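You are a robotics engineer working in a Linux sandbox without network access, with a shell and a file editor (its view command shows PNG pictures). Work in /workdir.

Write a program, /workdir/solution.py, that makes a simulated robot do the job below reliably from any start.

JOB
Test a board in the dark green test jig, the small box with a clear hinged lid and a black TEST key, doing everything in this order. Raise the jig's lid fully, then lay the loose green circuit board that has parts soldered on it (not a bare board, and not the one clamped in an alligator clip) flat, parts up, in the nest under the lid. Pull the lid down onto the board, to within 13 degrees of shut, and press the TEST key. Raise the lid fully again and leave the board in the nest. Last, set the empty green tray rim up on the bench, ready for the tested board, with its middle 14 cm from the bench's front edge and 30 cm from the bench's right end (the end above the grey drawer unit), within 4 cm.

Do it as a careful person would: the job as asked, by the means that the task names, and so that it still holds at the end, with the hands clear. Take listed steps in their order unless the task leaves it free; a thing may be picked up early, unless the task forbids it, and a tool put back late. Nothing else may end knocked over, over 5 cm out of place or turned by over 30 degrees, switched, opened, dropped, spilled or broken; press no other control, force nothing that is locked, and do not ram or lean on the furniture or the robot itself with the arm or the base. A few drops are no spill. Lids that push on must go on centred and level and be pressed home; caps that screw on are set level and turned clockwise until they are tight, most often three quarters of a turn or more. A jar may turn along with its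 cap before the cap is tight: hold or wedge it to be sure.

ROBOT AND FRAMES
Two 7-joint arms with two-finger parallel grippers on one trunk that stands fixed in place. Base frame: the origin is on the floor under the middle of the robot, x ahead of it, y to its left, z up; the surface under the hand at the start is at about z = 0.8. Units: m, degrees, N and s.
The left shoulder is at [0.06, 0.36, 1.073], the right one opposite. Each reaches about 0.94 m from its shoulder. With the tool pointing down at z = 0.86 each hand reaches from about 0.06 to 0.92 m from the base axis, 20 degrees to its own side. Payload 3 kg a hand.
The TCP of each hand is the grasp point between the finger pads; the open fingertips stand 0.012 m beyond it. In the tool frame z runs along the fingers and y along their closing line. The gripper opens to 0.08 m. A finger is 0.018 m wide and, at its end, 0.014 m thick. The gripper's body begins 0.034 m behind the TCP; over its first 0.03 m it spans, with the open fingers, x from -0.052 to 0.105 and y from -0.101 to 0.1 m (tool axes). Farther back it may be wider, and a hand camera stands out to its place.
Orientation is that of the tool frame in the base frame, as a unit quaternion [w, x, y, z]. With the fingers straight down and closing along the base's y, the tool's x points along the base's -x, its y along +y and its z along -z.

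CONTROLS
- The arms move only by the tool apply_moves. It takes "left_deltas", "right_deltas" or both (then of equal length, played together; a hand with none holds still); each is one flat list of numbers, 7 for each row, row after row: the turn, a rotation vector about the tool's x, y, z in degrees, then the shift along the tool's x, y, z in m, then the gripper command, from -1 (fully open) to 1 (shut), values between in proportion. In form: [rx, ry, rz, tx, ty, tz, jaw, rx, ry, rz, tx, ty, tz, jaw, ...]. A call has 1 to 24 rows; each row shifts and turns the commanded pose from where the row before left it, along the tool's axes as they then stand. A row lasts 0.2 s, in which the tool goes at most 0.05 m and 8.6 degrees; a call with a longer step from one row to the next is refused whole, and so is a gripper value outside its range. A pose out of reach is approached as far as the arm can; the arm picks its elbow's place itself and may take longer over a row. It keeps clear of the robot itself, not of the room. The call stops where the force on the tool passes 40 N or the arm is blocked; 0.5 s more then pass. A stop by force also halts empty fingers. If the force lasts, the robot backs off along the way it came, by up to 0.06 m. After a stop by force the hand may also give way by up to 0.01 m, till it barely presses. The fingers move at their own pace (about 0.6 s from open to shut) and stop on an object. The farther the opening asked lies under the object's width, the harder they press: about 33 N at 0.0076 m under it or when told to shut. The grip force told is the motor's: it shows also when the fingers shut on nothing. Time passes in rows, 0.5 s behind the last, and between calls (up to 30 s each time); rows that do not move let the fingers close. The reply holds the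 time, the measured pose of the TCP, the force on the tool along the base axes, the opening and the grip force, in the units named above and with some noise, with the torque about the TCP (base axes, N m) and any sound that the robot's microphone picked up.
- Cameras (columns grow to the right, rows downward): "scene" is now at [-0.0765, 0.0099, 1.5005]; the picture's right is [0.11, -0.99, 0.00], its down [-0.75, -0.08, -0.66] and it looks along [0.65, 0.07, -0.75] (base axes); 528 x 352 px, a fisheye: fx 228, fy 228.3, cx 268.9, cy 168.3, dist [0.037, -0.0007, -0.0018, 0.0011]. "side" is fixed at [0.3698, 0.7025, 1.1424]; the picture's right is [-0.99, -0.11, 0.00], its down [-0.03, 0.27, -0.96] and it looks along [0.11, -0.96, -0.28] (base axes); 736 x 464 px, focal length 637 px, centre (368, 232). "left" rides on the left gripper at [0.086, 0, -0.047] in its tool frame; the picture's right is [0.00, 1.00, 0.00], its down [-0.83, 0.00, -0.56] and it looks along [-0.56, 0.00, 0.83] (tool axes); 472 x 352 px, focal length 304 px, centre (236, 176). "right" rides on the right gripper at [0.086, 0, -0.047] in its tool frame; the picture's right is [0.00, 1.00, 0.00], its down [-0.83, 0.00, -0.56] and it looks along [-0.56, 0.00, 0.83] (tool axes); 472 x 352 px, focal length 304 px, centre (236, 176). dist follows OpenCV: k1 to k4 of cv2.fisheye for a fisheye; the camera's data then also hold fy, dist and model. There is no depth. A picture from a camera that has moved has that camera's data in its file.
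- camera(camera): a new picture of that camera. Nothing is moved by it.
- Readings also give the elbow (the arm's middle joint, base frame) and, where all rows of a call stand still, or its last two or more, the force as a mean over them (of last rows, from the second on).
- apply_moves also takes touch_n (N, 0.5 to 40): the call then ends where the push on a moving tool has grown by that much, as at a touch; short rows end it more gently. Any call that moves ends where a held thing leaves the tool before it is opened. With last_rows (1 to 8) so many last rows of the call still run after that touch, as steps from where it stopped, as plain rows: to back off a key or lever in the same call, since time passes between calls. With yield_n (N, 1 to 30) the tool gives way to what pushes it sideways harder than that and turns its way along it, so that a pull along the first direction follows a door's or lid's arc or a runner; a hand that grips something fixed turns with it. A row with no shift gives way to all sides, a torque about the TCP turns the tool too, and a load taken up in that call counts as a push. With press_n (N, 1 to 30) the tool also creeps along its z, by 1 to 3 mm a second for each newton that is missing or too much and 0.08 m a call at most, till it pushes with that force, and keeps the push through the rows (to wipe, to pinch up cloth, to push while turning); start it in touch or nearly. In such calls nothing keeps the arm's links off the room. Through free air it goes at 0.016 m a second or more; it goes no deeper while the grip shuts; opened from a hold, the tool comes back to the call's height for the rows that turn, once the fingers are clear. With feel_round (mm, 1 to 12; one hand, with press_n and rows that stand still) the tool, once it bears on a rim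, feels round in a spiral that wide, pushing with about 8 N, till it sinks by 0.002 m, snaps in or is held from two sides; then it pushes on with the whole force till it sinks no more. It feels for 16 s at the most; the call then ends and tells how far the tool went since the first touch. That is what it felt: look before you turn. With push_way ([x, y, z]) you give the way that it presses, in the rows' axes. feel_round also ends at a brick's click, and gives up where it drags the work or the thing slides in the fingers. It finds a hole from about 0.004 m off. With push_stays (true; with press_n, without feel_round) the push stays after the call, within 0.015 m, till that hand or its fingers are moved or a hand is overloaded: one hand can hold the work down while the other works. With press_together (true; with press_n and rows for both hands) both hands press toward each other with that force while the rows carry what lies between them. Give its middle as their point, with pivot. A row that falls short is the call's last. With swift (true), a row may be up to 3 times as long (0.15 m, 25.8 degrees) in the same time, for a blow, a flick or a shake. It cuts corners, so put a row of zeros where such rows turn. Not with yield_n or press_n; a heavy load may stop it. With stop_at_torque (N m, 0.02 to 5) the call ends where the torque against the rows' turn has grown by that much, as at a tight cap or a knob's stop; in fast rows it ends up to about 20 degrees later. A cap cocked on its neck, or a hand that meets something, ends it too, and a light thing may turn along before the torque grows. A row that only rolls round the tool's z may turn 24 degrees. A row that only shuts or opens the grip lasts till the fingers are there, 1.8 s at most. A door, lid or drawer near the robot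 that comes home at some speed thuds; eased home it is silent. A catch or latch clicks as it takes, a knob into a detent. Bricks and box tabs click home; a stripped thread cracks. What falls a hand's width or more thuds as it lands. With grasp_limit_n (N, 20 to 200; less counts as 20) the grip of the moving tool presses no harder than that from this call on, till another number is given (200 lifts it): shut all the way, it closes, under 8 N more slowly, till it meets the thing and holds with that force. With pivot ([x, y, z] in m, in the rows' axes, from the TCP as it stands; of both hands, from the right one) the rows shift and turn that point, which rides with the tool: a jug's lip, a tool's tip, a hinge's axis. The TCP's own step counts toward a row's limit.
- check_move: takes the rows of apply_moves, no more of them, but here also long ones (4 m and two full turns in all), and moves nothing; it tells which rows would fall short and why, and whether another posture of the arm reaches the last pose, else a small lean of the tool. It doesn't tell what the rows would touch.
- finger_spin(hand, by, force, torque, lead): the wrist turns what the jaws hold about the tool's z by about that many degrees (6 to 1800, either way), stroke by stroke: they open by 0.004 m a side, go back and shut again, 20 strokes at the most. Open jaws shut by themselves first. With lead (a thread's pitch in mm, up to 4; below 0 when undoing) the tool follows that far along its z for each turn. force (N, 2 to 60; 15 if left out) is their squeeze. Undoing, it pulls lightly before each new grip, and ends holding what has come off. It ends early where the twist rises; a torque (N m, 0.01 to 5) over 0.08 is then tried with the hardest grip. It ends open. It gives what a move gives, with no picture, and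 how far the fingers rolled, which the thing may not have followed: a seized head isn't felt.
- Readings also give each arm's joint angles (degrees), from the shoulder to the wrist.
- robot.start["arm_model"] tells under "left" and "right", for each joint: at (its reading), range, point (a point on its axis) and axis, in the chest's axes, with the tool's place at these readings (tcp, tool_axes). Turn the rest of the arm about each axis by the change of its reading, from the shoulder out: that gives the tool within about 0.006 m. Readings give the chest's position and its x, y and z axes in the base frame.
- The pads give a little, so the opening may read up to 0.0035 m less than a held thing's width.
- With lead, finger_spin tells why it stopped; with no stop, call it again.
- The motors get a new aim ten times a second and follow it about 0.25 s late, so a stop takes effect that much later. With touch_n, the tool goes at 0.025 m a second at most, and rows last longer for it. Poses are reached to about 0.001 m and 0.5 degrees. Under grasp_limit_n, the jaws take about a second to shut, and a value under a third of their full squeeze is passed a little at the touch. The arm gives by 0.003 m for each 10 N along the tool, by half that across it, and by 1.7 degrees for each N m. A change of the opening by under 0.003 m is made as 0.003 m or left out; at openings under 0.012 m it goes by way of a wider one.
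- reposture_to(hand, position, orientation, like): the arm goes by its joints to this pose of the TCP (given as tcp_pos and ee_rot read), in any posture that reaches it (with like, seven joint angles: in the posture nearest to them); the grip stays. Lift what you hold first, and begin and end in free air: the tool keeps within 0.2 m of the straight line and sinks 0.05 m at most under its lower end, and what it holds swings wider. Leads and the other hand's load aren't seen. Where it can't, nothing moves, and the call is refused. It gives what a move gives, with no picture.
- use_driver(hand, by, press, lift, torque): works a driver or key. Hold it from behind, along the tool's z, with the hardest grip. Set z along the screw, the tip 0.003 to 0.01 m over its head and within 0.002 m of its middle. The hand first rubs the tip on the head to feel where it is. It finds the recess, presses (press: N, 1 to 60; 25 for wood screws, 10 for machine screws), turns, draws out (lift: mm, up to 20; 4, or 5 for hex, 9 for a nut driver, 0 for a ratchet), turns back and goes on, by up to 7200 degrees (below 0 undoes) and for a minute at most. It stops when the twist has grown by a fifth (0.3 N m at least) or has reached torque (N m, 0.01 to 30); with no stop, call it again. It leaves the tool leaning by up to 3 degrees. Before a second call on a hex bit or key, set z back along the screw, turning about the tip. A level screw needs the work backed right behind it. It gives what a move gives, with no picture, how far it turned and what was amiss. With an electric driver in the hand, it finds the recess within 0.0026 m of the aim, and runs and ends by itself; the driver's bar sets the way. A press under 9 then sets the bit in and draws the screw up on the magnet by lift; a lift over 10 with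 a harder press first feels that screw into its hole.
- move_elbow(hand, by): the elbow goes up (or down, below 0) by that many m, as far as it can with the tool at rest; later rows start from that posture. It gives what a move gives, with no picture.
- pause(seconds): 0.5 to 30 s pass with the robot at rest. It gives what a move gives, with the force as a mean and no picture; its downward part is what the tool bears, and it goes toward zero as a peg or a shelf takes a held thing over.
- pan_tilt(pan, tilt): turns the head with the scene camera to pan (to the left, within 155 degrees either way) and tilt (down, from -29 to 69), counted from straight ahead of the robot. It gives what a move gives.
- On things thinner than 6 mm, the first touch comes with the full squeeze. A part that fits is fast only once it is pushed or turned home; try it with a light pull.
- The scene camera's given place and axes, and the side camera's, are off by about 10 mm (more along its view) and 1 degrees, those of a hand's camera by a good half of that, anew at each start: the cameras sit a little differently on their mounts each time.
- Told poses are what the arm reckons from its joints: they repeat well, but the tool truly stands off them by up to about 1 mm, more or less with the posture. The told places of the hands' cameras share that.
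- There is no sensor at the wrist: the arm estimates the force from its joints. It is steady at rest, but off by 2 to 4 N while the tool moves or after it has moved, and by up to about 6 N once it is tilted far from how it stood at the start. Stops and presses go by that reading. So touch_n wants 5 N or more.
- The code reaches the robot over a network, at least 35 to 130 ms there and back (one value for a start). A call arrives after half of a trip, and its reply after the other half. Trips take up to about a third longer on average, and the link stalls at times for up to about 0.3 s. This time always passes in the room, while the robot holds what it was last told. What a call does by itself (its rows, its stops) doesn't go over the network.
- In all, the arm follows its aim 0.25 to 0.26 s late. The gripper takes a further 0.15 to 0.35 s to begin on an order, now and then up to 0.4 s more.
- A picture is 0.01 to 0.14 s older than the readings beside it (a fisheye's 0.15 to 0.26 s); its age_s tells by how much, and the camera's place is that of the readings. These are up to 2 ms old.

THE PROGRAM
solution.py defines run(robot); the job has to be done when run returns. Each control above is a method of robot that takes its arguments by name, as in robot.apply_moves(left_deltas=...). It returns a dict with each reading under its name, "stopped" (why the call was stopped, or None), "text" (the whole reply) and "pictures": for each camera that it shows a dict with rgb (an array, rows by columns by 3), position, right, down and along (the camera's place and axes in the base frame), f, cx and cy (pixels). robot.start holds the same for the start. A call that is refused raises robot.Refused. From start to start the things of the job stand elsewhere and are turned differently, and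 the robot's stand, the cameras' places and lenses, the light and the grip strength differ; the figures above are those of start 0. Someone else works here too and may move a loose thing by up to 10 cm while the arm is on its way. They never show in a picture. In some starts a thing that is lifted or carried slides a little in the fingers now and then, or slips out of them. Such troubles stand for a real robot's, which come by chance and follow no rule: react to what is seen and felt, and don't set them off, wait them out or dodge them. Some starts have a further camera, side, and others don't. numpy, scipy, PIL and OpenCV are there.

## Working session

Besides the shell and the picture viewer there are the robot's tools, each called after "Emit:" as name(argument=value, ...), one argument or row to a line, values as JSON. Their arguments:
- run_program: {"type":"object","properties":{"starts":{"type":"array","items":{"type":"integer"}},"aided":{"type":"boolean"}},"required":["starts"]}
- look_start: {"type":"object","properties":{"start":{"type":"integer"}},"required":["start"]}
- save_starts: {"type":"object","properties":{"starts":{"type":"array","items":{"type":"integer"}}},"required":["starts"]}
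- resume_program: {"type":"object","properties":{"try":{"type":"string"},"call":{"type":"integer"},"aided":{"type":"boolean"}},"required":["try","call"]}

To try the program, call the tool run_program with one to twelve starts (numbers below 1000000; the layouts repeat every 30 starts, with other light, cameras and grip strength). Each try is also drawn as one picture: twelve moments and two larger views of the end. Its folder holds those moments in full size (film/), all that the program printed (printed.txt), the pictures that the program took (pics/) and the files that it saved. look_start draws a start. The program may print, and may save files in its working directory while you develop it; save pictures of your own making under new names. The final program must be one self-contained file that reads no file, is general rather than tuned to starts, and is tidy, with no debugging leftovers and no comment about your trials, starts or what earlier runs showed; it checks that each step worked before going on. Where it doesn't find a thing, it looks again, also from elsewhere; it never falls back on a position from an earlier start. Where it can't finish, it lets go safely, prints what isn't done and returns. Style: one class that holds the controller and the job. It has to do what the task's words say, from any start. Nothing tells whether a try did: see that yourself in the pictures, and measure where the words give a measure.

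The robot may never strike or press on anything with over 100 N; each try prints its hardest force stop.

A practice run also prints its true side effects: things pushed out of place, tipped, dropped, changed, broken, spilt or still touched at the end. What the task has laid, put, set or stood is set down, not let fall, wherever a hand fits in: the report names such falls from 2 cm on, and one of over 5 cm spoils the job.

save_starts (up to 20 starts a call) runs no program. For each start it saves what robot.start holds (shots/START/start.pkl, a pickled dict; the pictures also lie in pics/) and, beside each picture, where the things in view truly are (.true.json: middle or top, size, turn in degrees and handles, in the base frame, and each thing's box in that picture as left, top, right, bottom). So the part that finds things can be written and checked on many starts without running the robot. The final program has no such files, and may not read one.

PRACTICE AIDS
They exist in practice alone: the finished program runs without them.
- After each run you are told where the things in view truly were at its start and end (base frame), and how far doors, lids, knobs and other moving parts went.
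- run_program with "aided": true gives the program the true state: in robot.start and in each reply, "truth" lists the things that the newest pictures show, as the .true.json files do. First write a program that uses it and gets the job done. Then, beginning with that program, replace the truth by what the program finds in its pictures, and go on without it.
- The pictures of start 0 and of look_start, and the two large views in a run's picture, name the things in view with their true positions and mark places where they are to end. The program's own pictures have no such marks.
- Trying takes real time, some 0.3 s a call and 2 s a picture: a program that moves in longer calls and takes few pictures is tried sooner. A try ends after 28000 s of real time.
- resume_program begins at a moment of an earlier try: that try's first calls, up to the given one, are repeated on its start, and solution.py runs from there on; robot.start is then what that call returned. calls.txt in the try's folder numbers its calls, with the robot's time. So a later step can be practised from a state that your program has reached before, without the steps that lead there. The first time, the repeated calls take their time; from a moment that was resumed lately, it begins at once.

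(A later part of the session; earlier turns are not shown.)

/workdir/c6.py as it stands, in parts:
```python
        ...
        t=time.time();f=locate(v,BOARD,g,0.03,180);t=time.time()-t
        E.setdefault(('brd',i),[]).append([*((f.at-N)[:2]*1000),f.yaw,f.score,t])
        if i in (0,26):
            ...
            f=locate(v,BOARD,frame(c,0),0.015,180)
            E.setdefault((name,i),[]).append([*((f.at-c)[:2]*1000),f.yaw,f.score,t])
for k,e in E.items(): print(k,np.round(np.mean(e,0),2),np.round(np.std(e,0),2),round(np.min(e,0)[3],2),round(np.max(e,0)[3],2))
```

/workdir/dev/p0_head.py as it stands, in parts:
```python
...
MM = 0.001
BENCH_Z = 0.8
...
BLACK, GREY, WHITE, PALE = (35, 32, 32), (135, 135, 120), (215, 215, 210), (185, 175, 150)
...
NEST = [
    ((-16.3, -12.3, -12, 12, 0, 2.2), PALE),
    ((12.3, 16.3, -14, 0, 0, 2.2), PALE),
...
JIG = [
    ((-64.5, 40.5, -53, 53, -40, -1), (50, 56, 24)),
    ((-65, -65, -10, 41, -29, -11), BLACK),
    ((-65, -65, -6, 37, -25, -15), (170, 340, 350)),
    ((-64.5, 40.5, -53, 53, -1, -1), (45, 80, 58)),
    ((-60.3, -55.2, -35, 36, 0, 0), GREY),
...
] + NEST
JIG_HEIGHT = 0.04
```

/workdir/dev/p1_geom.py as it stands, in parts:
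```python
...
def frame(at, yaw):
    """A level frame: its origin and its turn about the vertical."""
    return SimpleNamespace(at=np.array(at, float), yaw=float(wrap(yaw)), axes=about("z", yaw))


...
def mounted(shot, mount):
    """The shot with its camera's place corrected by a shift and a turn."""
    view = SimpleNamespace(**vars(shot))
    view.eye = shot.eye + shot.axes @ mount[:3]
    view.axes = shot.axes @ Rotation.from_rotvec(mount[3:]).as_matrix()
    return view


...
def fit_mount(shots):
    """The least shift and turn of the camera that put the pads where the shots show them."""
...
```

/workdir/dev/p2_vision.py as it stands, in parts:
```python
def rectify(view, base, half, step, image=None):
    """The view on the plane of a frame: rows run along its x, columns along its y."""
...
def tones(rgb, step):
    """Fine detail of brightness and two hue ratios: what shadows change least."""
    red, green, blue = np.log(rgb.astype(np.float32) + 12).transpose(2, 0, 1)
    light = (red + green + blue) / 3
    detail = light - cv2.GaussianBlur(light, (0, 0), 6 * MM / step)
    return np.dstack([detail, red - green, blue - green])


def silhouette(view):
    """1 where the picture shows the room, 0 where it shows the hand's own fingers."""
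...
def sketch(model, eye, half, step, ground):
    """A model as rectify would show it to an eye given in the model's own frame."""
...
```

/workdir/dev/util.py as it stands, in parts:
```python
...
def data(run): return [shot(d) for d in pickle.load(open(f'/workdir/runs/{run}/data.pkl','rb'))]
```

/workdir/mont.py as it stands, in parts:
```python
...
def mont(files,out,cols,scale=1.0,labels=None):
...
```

```bash
cd /workdir; sed -i "s/^        E.setdefault(('brd',i)/        if f is None: print('none',s,i,project(v,N)); continue\n        E.setdefault(('brd',i)/; s/^            E.setdefault((name,i)/            if f: E.setdefault((name,i)/" c6.py; python c6.py
```

```text
none 8 0 [ 91.006  307.5842]
('jig', 2) [-1.29  0.   -1.19  0.8   0.09] [1.33 1.39 1.45 0.05 0.02] 0.73 0.86
('jig', 3) [-5.3   0.92 -0.39  0.62  0.09] [6.86 0.99 0.54 0.06 0.02] 0.56 0.72
('jig', 4) [-1.16  0.45  0.09  0.75  0.09] [1.15 0.75 0.2  0.05 0.03] 0.68 0.82
('jig', 5) [-1.54  0.2   0.48  0.67  0.09] [0.7  0.45 0.21 0.02 0.02] 0.64 0.69
('jig', 6) [-0.64  0.21 -0.17  0.82  0.09] [0.72 0.49 0.11 0.01 0.02] 0.8 0.84
('jig', 9) [-1.6   0.28 -0.04  0.61  0.1 ] [1.16 0.49 0.31 0.02 0.03] 0.58 0.64
('jig', 10) [-1.55  0.12  0.49  0.66  0.1 ] [0.68 0.34 0.21 0.02 0.02] 0.63 0.68
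('jig', 11) [-2.8  -0.04 -0.04  0.58  0.11] [0.92 0.35 0.51 0.04 0.02] 0.51 0.63
('jig', 13) [-1.13  0.25  0.55  0.74  0.11] [0.73 0.3  0.33 0.03 0.02] 0.68 0.77
('nest', 13) [-0.52  0.25  0.15  0.78  0.11] [0.78 0.33 0.22 0.05 0.02] 0.67 0.82
('jig', 14) [-0.39  0.09  0.34  0.77  0.11] [0.83 0.17 0.3  0.02 0.02] 0.74 0.79
('nest', 14) [-0.42  0.08  0.37  0.74  0.11] [0.72 0.16 0.45 0.05 0.02] 0.65 0.78
('jig', 15) [-0.96  0.4   0.73  0.71  0.09] [1.07 0.3  0.27 0.03 0.01] 0.64 0.75
('jig', 17) [-2.93 -0.14 -0.25  0.58  0.08] [1.13 0.4  0.44 0.03 0.01] 0.53 0.62
('jig', 18) [ 1.85  0.14 -0.13  0.62  0.09] [6.5  0.58 0.44 0.05 0.01] 0.51 0.66
('brd', 0) [-1.54  0.86 -0.34  0.71  0.51] [1.31 1.49 0.4  0.02 0.1 ] 0.68 0.73
('bare', 0) [-1.8   1.61  4.67  0.28  0.51] [  3.29   4.04 155.51   0.08   0.1 ] 0.17 0.39
('clamped', 0) [ 0.22 -1.17 -6.9   0.32  0.51] [ 8.81  2.41 19.24  0.05  0.1 ] 0.26 0.37
('brd', 25) [-1.53 -0.39 -0.42  0.69  0.56] [1.59 1.63 0.37 0.02 0.07] 0.67 0.71
('brd', 26) [-0.96 -0.11 -0.09  0.73  0.57] [1.01 1.02 0.37 0.02 0.08] 0.71 0.76
('bare', 26) [-3.56  0.12  1.14  0.27  0.57] [  1.62   0.99 174.89   0.05   0.08] 0.19 0.34
('clamped', 26) [-2.44 -3.2   5.89  0.4   0.57] [1.13 1.22 2.67 0.04 0.08] 0.35 0.48
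('brd', 27) [-1.21 -0.38  0.4   0.74  0.55] [0.77 0.75 0.36 0.02 0.11] 0.7 0.76
('brd', 28) [-1.31 -0.31 -0.13  0.73  0.57] [0.73 1.88 0.24 0.03 0.12] 0.69 0.77
('brd', 29) [-1.17 -0.7  -0.34  0.7   0.58] [1.34 0.96 0.52 0.02 0.11] 0.68 0.73
('brd', 30) [-0.98 -0.43  0.06  0.68  0.52] [0.79 1.22 0.27 0.03 0.11] 0.63 0.71
('brd', 32) [-0.87 -0.46  0.31  0.75  0.51] [0.76 1.09 0.27 0.01 0.08] 0.74 0.77
```

```bash
cd /workdir; cat > c7.py <<'E'
from dev.util import *
globals().update(lib())
ims=[]
def show(t): return np.clip(128+t*130,0,255).astype(np.uint8)
for s,i in ((11,18),(11,3),(2,11),(2,15)):
    D=data(f'011_start{s}')
    m=fit_mount([d for d in D if d.hand=='right' and d.tag in('survey','dance')][:4])
    v=mounted(D[i],m); N=np.array(v.truth['test jig nest']['top']); N[2]=0.840
    b=frame(N,0); half=(0.09,0.075); st=0.0007
    im=rectify(v,b,half,st); dr=sketch(JIG,v.eye-N,half,st,(200,130,50))
    a=tones(im,st); c=tones(dr,st)
    ims+= [im[:,:,::-1],dr[:,:,::-1],show(a[...,[0,0,0]]),show(c[...,[0,0,0]]),show(a[...,[1,1,1]]),show(c[...,[1,1,1]]),show(a[...,[2,2,2]]),show(c[...,[2,2,2]])]
mont(ims,'v/a.png',8,1)
E
python c7.py
```

```text
(no output)
```

View /workdir/v/a.png

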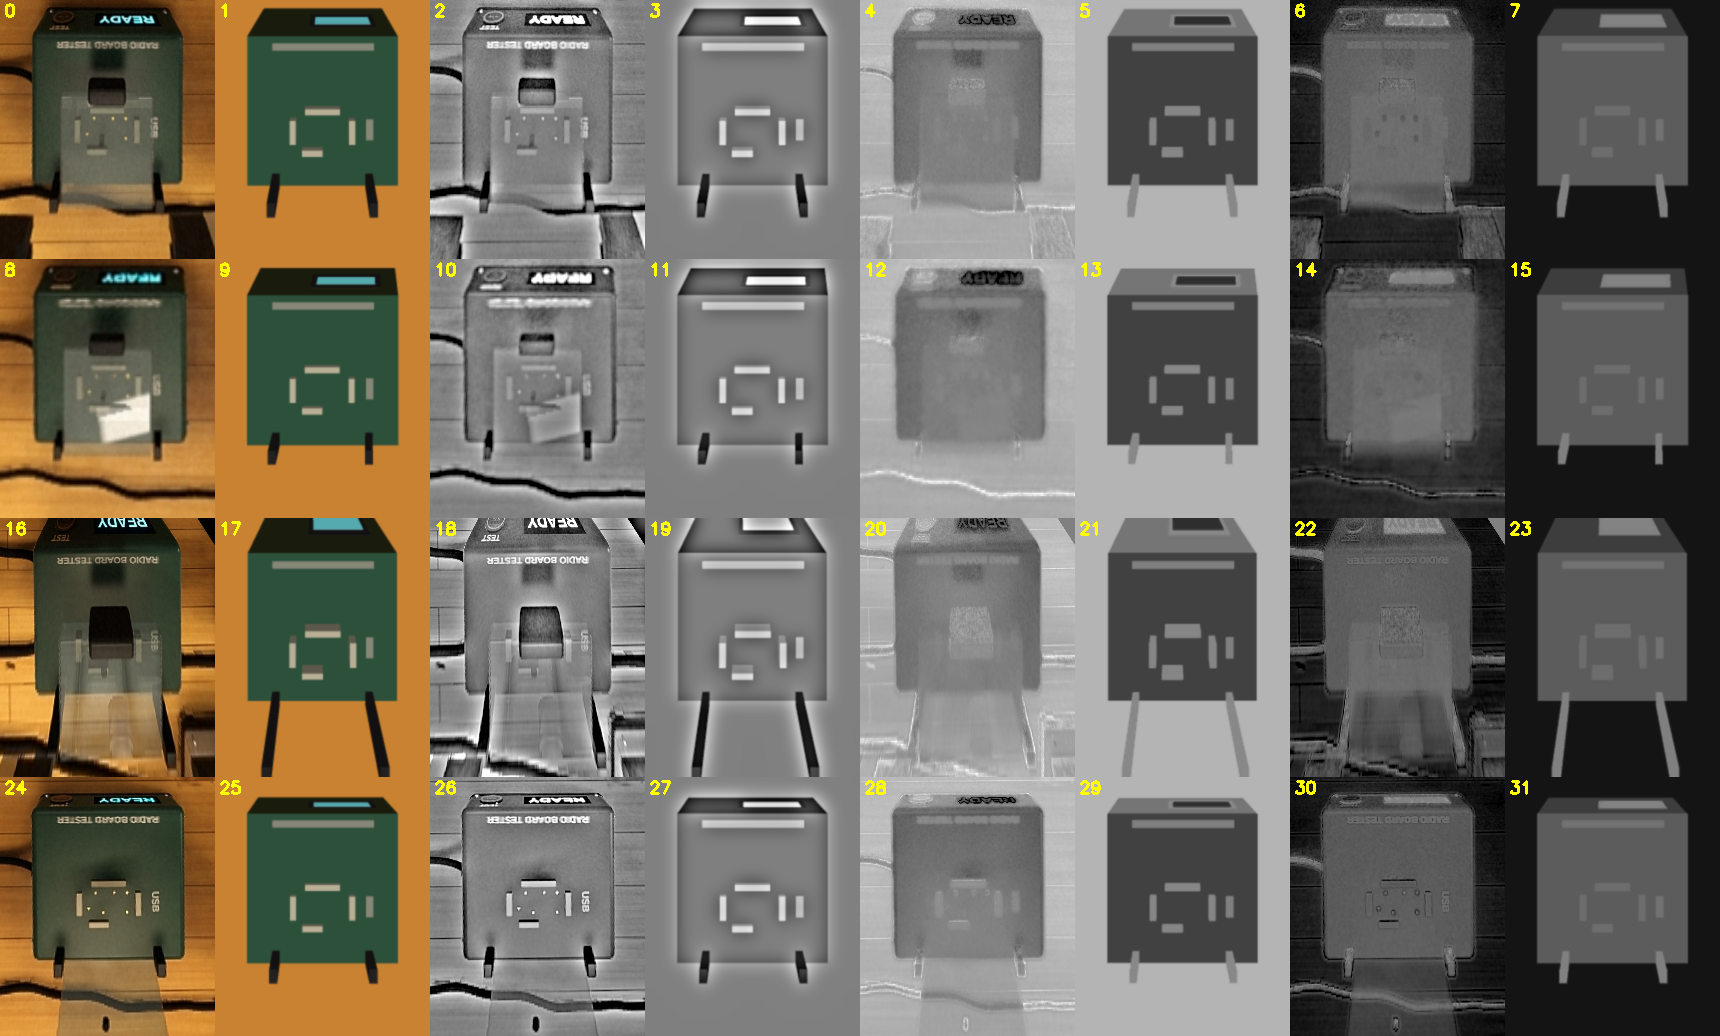

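```bash
cd /workdir; python - <<'E'
s=open('dev/p0_head.py').read()
s=s.replace("0, 2.2), PALE","0, 3.2), PALE").replace("JIG_HEIGHT = 0.04","JIG_HEIGHT = 0.039").replace("-53, 53, -40, -1)","-53, 53, -39, 0)").replace("-53, 53, -1, -1)","-53, 53, 0, 0)").replace("-29, -11)","-28, -10)").replace("-25, -15)","-24, -14)")
open('dev/p0_head.py','w').write(s)
E
cat > c8.py <<'E'
from dev.util import *
globals().update(lib())
ims=[]
for s in (1,2,8,11,14,20):
    D=data(f'011_start{s}')
    for i in (26,24):
        v=D[i]
        r,g,b=np.log(cv2.GaussianBlur(v.rgb.astype(np.float32),(0,0),0.8)+12).transpose(2,0,1)
        a,c=r-g,b-g
        wood=(a>0.12)&(a<0.75)&(c<-0.38)
        mat=(a<-0.25)&(c>0.05)
        green=(a<-0.25)&(c<-0.12)
        o=v.rgb[:,:,::-1].copy(); o[wood]=o[wood]*0.3+np.array([0,0,0]); o[mat]=o[mat]*0.3;o[green]=o[green]*0.3
        o[~(wood|mat|green)]=o[~(wood|mat|green)]*0.5+np.array([127,0,127])
        ims.append(o)
        if i==26: print(s,'wood',np.percentile(a[:60],[2,50,98]).round(2),np.percentile(c[:60],[2,50,98]).round(2),'mat',np.percentile(a[mat],[2,50,98]).round(2),np.percentile(c[mat],[2,50,98]).round(2))
mont(ims,'v/a.png',4,1)
E
python c8.py
```

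```text
1 wood [0.25 0.32 0.39] [-0.88 -0.78 -0.68] mat [-1.2  -0.92 -0.33] [0.15 0.3  0.39]
2 wood [-0.93  0.34  0.42] [-0.97 -0.87 -0.78] mat [-1.16 -0.84 -0.36] [0.06 0.16 0.28]
8 wood [0.31 0.34 0.4 ] [-0.87 -0.76 -0.66] mat [-1.08 -0.79 -0.31] [0.07 0.22 0.32]
11 wood [0.32 0.39 0.48] [-0.97 -0.85 -0.71] mat [-1.18 -0.85 -0.28] [0.07 0.22 0.36]
14 wood [0.16 0.27 0.37] [-0.85 -0.73 -0.62] mat [-1.23 -0.86 -0.34] [0.06 0.21 0.45]
20 wood [0.23 0.27 0.35] [-0.88 -0.75 -0.65] mat [-1.23 -0.88 -0.31] [0.1  0.25 0.38]
```

View /workdir/v/a.png

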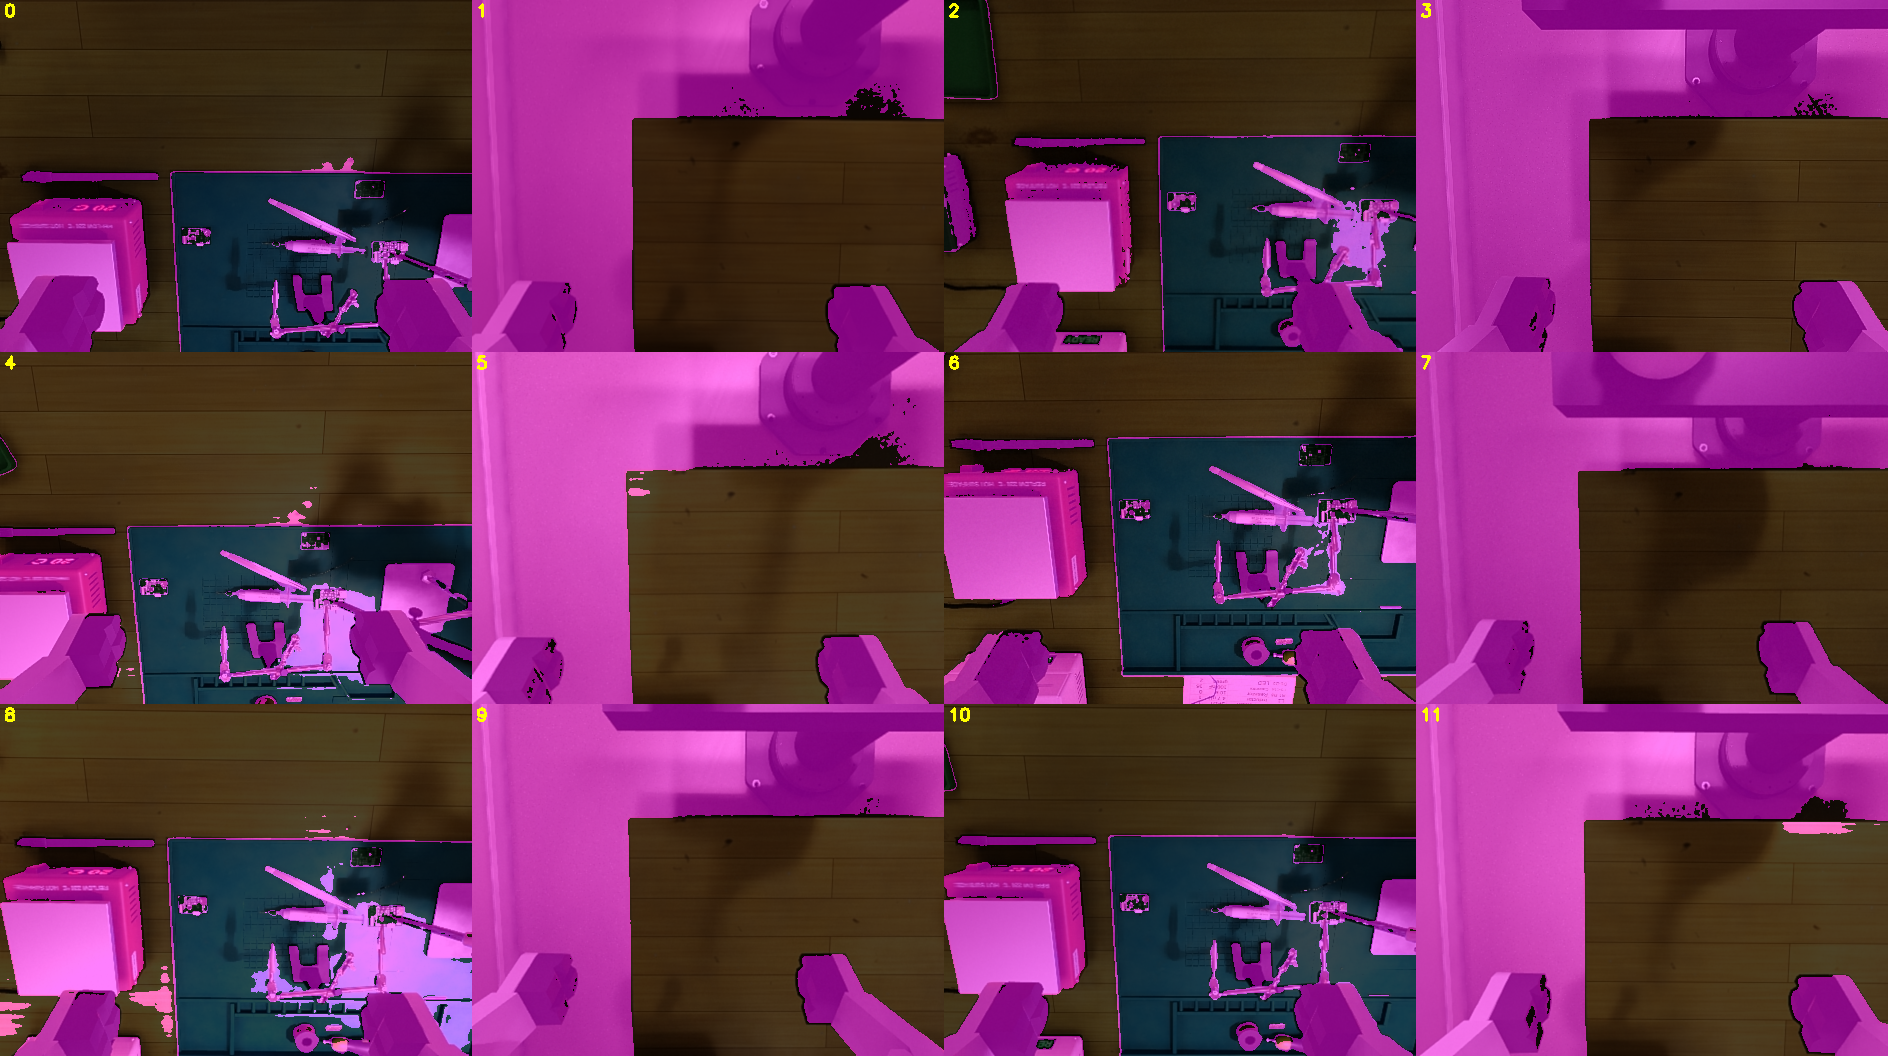

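```bash
cd /workdir; cat > dev/p3_room.py <<'E'


def hues(rgb):
    """Log ratios of red and of blue to green, and the brightness."""
    smooth = cv2.GaussianBlur(rgb.astype(np.float32), (0, 0), 0.8)
    red, green, blue = np.log(smooth + 12).transpose(2, 0, 1)
    return red - green, blue - green, smooth.max(2)


def is_wood(rgb):
    red, blue, bright = hues(rgb)
    return (red > 0.05) & (red < 0.7) & (blue < np.where(bright > 230, -0.25, -0.4)) & (bright > 45)


def on_map(view, z, image):
    return rectify(view, frame([*MAP_MIDDLE, z], 0), MAP_HALF, CELL, image.astype(np.uint8)) > 0


def cells(points):
    return ((np.asarray(points)[..., :2] - MAP_MIDDLE + MAP_HALF) / CELL).T


def heights(views):
    """How high things may stand: space is free where a view sees the bench or the mat behind."""
    opens = []
    for view in views:
        ground = (is_wood(view.rgb) | (hues(view.rgb)[0] < -0.25)) & (silhouette(view) > 0)
        opens.append(cv2.erode(ground.astype(np.uint8), np.ones((5, 5))))
    top = np.full(on_map(views[0], BENCH_Z, opens[0]).shape, BENCH_Z, np.float32)
    for z in BENCH_Z + np.arange(1, 36) * 4 * MM:
        free = np.any([on_map(view, z, ground) for view, ground in zip(views, opens)], 0)
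        top[~free] = z
    return top
E
cat >> dev/p0_head.py <<'E'

# The part of the bench that is mapped.
MAP_MIDDLE, MAP_HALF, CELL = np.array([0.56, 0.0]), np.array([0.36, 0.56]), 0.002
E
cat > c9.py <<'E'
from dev.util import *
globals().update(lib())
import time
ims=[]
for s in (1,2,8,11,14,20):
    D=data(f'011_start{s}')
    V=[]
    for h in ('right','left'):
        P=[d for d in D if d.hand==h and d.tag in('survey','dance')]
        m=fit_mount(P[:4]); V+=[mounted(d,m) for d in (P[:4] if h=='right' else P[:-1])]
    t=time.time();H=heights(V);print(time.time()-t)
    c=np.array(D[-1].truth['finished circuit board']['centre'])
    r,k=np.round(cells(c)).astype(int)
    o=cv2.applyColorMap(np.clip((H-0.8)/0.14*255,0,255).astype(np.uint8),cv2.COLORMAP_TURBO)
    cv2.circle(o,(k,r),3,(255,255,255),-1)
    ims.append(o[r-130:r+100,k-200:k+140])
    print(np.round((H[r+5,k-95:k-20:4]-0.8)*1000).astype(int),np.round((H[r+18,k+36:k+56]-0.8)*1000).astype(int))
mont(ims,'v/a.png',3,2)
E
python c9.py
```

```text
0.9733974933624268
[  0   0 140 140 140 140 112 120 132 140 140 136 120 108  80  72  64   0   0] [140   0 140 136 136 136 136 112 112 108  64  64  56   0   0   0   0   0   0   0]
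1.1085238456726074
[  0  36  64  72  80  88  92 100 104 108 104  96  92  84  80  72  64   0   0] [  0   0   0   0   0   0   0  64  64  64  64  60 120   0 120 124 120 120 120 120]
0.8424105644226074
[  0  44  68  80  88  92 100 104 112 116 108 104  96  88  84  76  68   0   0] [  0   0   0   0   0  72  72  72  72 100  96  96   0   0   0 112 112 112 112 112]
1.1361184120178223
[  0  40  64  76  88  88  96 104 108 112 104 100  92  88  80  72  64   0   0] [  0   0   0   0   0   0  64  68  68  68  64   0   0 124 124 124 124 124 124 124]
1.0335757732391357
[  0  44  68  76  84  88  92 100 104 112 104  96  92  84 136  72 132   0   0] [  0   0   0   0   0   0  64  68  68  68  64  60 120   0 116 120 120 120 120 120]
0.7637670040130615
[  0  52  64  76  84  88  96 100 108 108 100  96  88 140 124  72  56   0   0] [  0   0   0   0   0   0  64  64  64  60   0   0   0 120 124 124 124 124 124 120]
```

View /workdir/v/a.png

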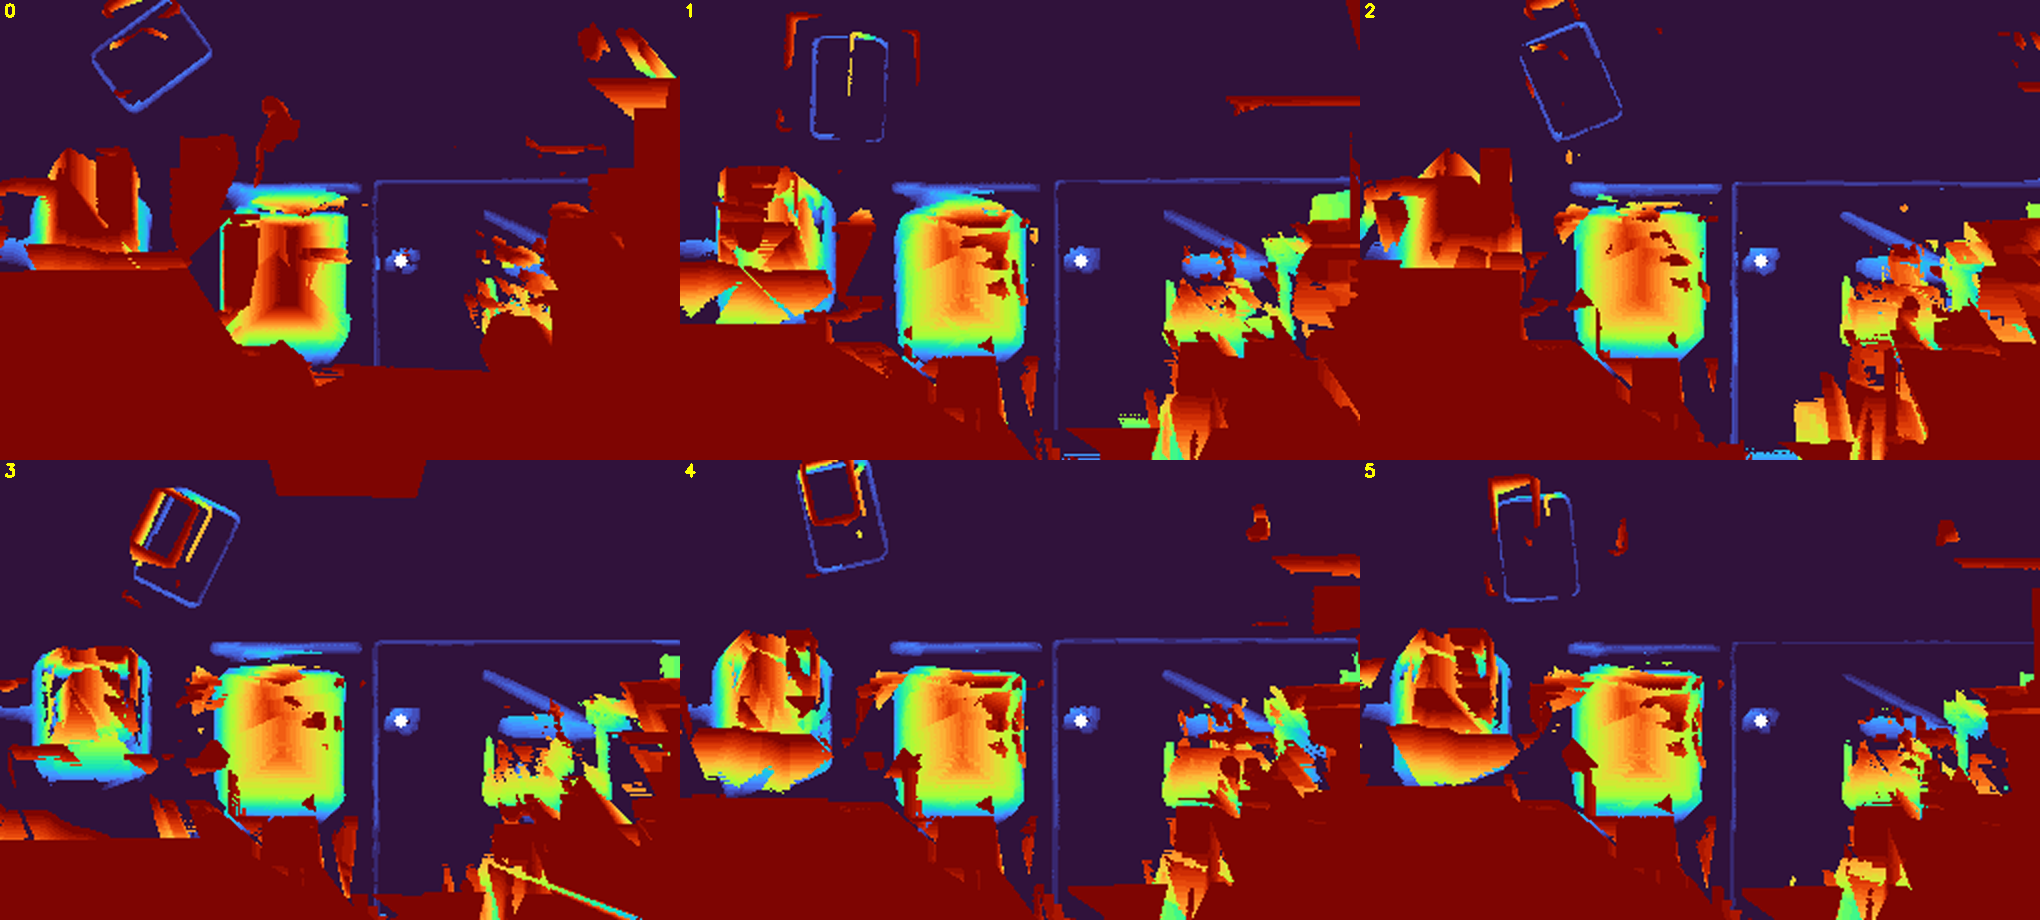

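```bash
cd /workdir; for s in 1 8 2; do grep "^ l" runs/011_start$s/log.txt | tail -8 | cut -c1-160; echo; done; python - <<'E'
s=open('dev/p3_room.py').read()
s=s[:s.index('def heights')]+'''def heights(views):
    """How high things stand: where several views look through a spot and none sees the ground."""
    masks = []
    for view in views:
        clear = silhouette(view)
        ground = (is_wood(view.rgb) | (hues(view.rgb)[0] < -0.25)) * clear
        masks.append((clear, cv2.erode(ground, np.ones((5, 5)))))
    top = np.full(on_map(views[0], BENCH_Z, clear).shape, BENCH_Z, np.float32)
    for z in BENCH_Z + np.arange(1, 31) * 4 * MM:
        seen = np.sum([on_map(view, z, clear) for view, (clear, _) in zip(views, masks)], 0)
        free = np.any([on_map(view, z, ground) for view, (_, ground) in zip(views, masks)], 0)
        top[(seen >= 4) & ~free] = z
    return top
'''
open('dev/p3_room.py','w').write(s)
E
python c9.py
```

```text
 l [0.4715 0.1384 1.0732] err [-0.3 -1.6 -0.1] 0.17 F [0.3, -2.2, -1.3] open 0.0799 0.0 q [ 19  -6   7 124   7  76  23]  
 l [0.5868 0.2501 1.0675] err [1.  0.1 0.2] 0.26 F [-0.6, -0.8, -2.6] open 0.0799 0.2 q [ 11  10   0 104   4  85   9]  
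 l [0.7121 0.1991 1.0502] err [-1.3 -0.9 -0.5] 0.41 F [1.3, -2.1, -1.3] open 0.0799 0.1 q [ 12  60  -3  26   9 123  13]  
 l [0.7065 0.2074 1.0521] err [ 91.8 -82.4 -24.9] 51.83 F [1.0, -0.3, -1.9] open 0.0799 0.1 q [ 12  70  -9   6  14 131   9]  
 l [0.7053 0.0886 1.0306] err [ 169.2 -111.4  -27.4] 51.58 F [-0.3, -1.2, -2.3] open 0.0799 0.1 q [ 26  69 -32  14  33 120  64]  
 l [0.7097 0.0909 1.0269] err [ 55.3 -58.3 -17. ] 20.73 F [0.6, -1.9, -1.9] open 0.0799 0.2 q [ 30  63 -34  27  31 115  64]  
 l [0.7084 0.08   1.0226] err [18.4 75.5 -4.8] 48.26 F [-2.0, -0.9, -2.0] open 0.0799 0.0 q [ 31  64 -32  26  28 114  67]  
 l [0.7236 0.1233 0.9782] err [ 33.6 -73.3  33.1] 45.65 F [1.6, 0.6, -2.1] open 0.0799 0.1 q [ 21  65 -15  28  21 112  66]  

 l [0.4716 0.1399 1.0737] err [-0.2 -0.1  0.4] 0.39 F [-1.2, 1.8, 1.2] open 0.0799 0.2 q [ 14  -6  12 124   7  76  23]  
 l [0.5856 0.2507 1.0681] err [-0.2  0.7  0.8] 0.25 F [-1.8, 0.1, -0.7] open 0.0799 0.0 q [  6  10   4 104   3  85  10]  
 l [0.7038 0.1581 1.0523] err [-9.6  8.1  1.6] 0.97 F [-0.6, 1.1, -0.4] open 0.0799 0.1 q [ 12  59   8  28   2 121  19]  
 l [0.6045 0.2483 1.0761] err [-10.2   8.5  -0.9] 0.71 F [-1.1, -0.3, -0.4] open 0.0799 0.1 q [  5   2   7 115  -2  64 -37]  
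 l [0.5264 0.1583 1.0564] err [-9.7  8.3 -1.6] 1.0 F [-1.2, -1.1, 1.4] open 0.0799 0.0 q [  9  -9  15 132  -1  50  24]  
 l [0.6445 0.1074 1.0439] err [-9.9  8.2 -0. ] 0.69 F [-2.3, 0.2, -2.0] open 0.0799 0.0 q [10 18 13 99  5 65 75]  
 l [ 0.6807 -0.0359  1.0292] err [-9.3  9.6  1.8] 0.77 F [-0.3, -2.0, -0.1] open 0.0799 0.1 q [ 53  50 -32  54  10  88 119]  
 l [0.6821 0.1562 0.9473] err [-7.9  9.6  2.2] 0.91 F [0.2, 0.1, 0.9] open 0.0799 0.1 q [ 39  26 -26 105  32  51  85]  

 l [0.4713 0.14   1.074 ] err [-0.5  0.   0.7] 0.23 F [1.2, 2.2, 0.4] open 0.0799 0.1 q [ 14  -6  12 123   7  76  22]  
 l [0.5861 0.2501 1.0671] err [ 0.3  0.1 -0.2] 0.34 F [0.8, -0.4, 1.8] open 0.0799 0.0 q [  6  10   5 104   3  85  10]  
 l [0.663  0.2507 1.0504] err [-0.4  0.7 -0.3] 0.25 F [2.7, 0.9, 1.2] open 0.0799 0.1 q [  6  34   4  71   3 104  10]  
 l [0.5648 0.3397 1.0769] err [ 0.1 -0.1 -0.1] 0.07 F [-0.5, 0.4, 1.3] open 0.0799 0.0 q [ -1  -7   4 125  -1  63 -47]  
 l [0.4871 0.2504 1.058 ] err [ 1.   0.4 -0. ] 0.24 F [0.0, 2.6, 1.5] open 0.0799 0.1 q [  0 -21  15 144   5  51  11]  
 l [0.6048 0.1995 1.0434] err [ 0.4  0.3 -0.5] 0.1 F [-0.6, 0.5, 0.4] open 0.0799 0.0 q [ -4   7  18 114   7  63  66]  
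 l [0.6403 0.0557 1.0276] err [0.3 1.2 0.2] 0.28 F [-0.7, 1.2, 1.0] open 0.0799 0.0 q [ 54  28 -28  88  -1  74 118]  
 l [0.6407 0.2473 0.9457] err [0.7 0.7 0.6] 0.27 F [0.2, -0.9, 0.7] open 0.0799 0.1 q [ 32  17 -24 118  29  48  78]  

1.5376923084259033
[  0   0 104 112  84  96 112 120 120 120 116 108 120 108  80  72  64   0   0] [  0   0   0   0   0 116 112 112 112 108  64  64  56   0   0   0   0   0   0   0]
1.6393206119537354
[  0  36  64  72  80  88  92 100 104 108 104  96  92  84  80  72  64   0   0] [  0   0   0   0   0   0   0  64  64  64  64  60 120   0 120 120 120 120 120 120]
1.6830768585205078
[  0  44  68  80  88  92 100 104 112 116 108 104  96  88  84  76  68   0   0] [  0   0   0   0   0  72  72  72  72 100  96  96   0   0   0 112 112 112 112 112]
1.7081446647644043
[  0  40  64  76  88  88  96 104 108 112 104 100  92  88  80  72  64   0   0] [  0   0   0   0   0   0  64  68  68  68  64   0   0 120 120 108 108   0   0   0]
1.302225112915039
[  0  44  68  76  84  88  92 100 104 112 104  96  92  84  80  72  64   0   0] [  0   0   0   0   0   0  64  68  68  68  64  60 120   0 116 120 120 120 120 120]
1.1738429069519043
[  0  52  64  76  84  88  96 100 108 108 100  96  88  84  76  72  56   0   0] [  0   0   0   0   0   0  64  64  64  60   0   0   0 120 120 120 120 120 120 120]
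```

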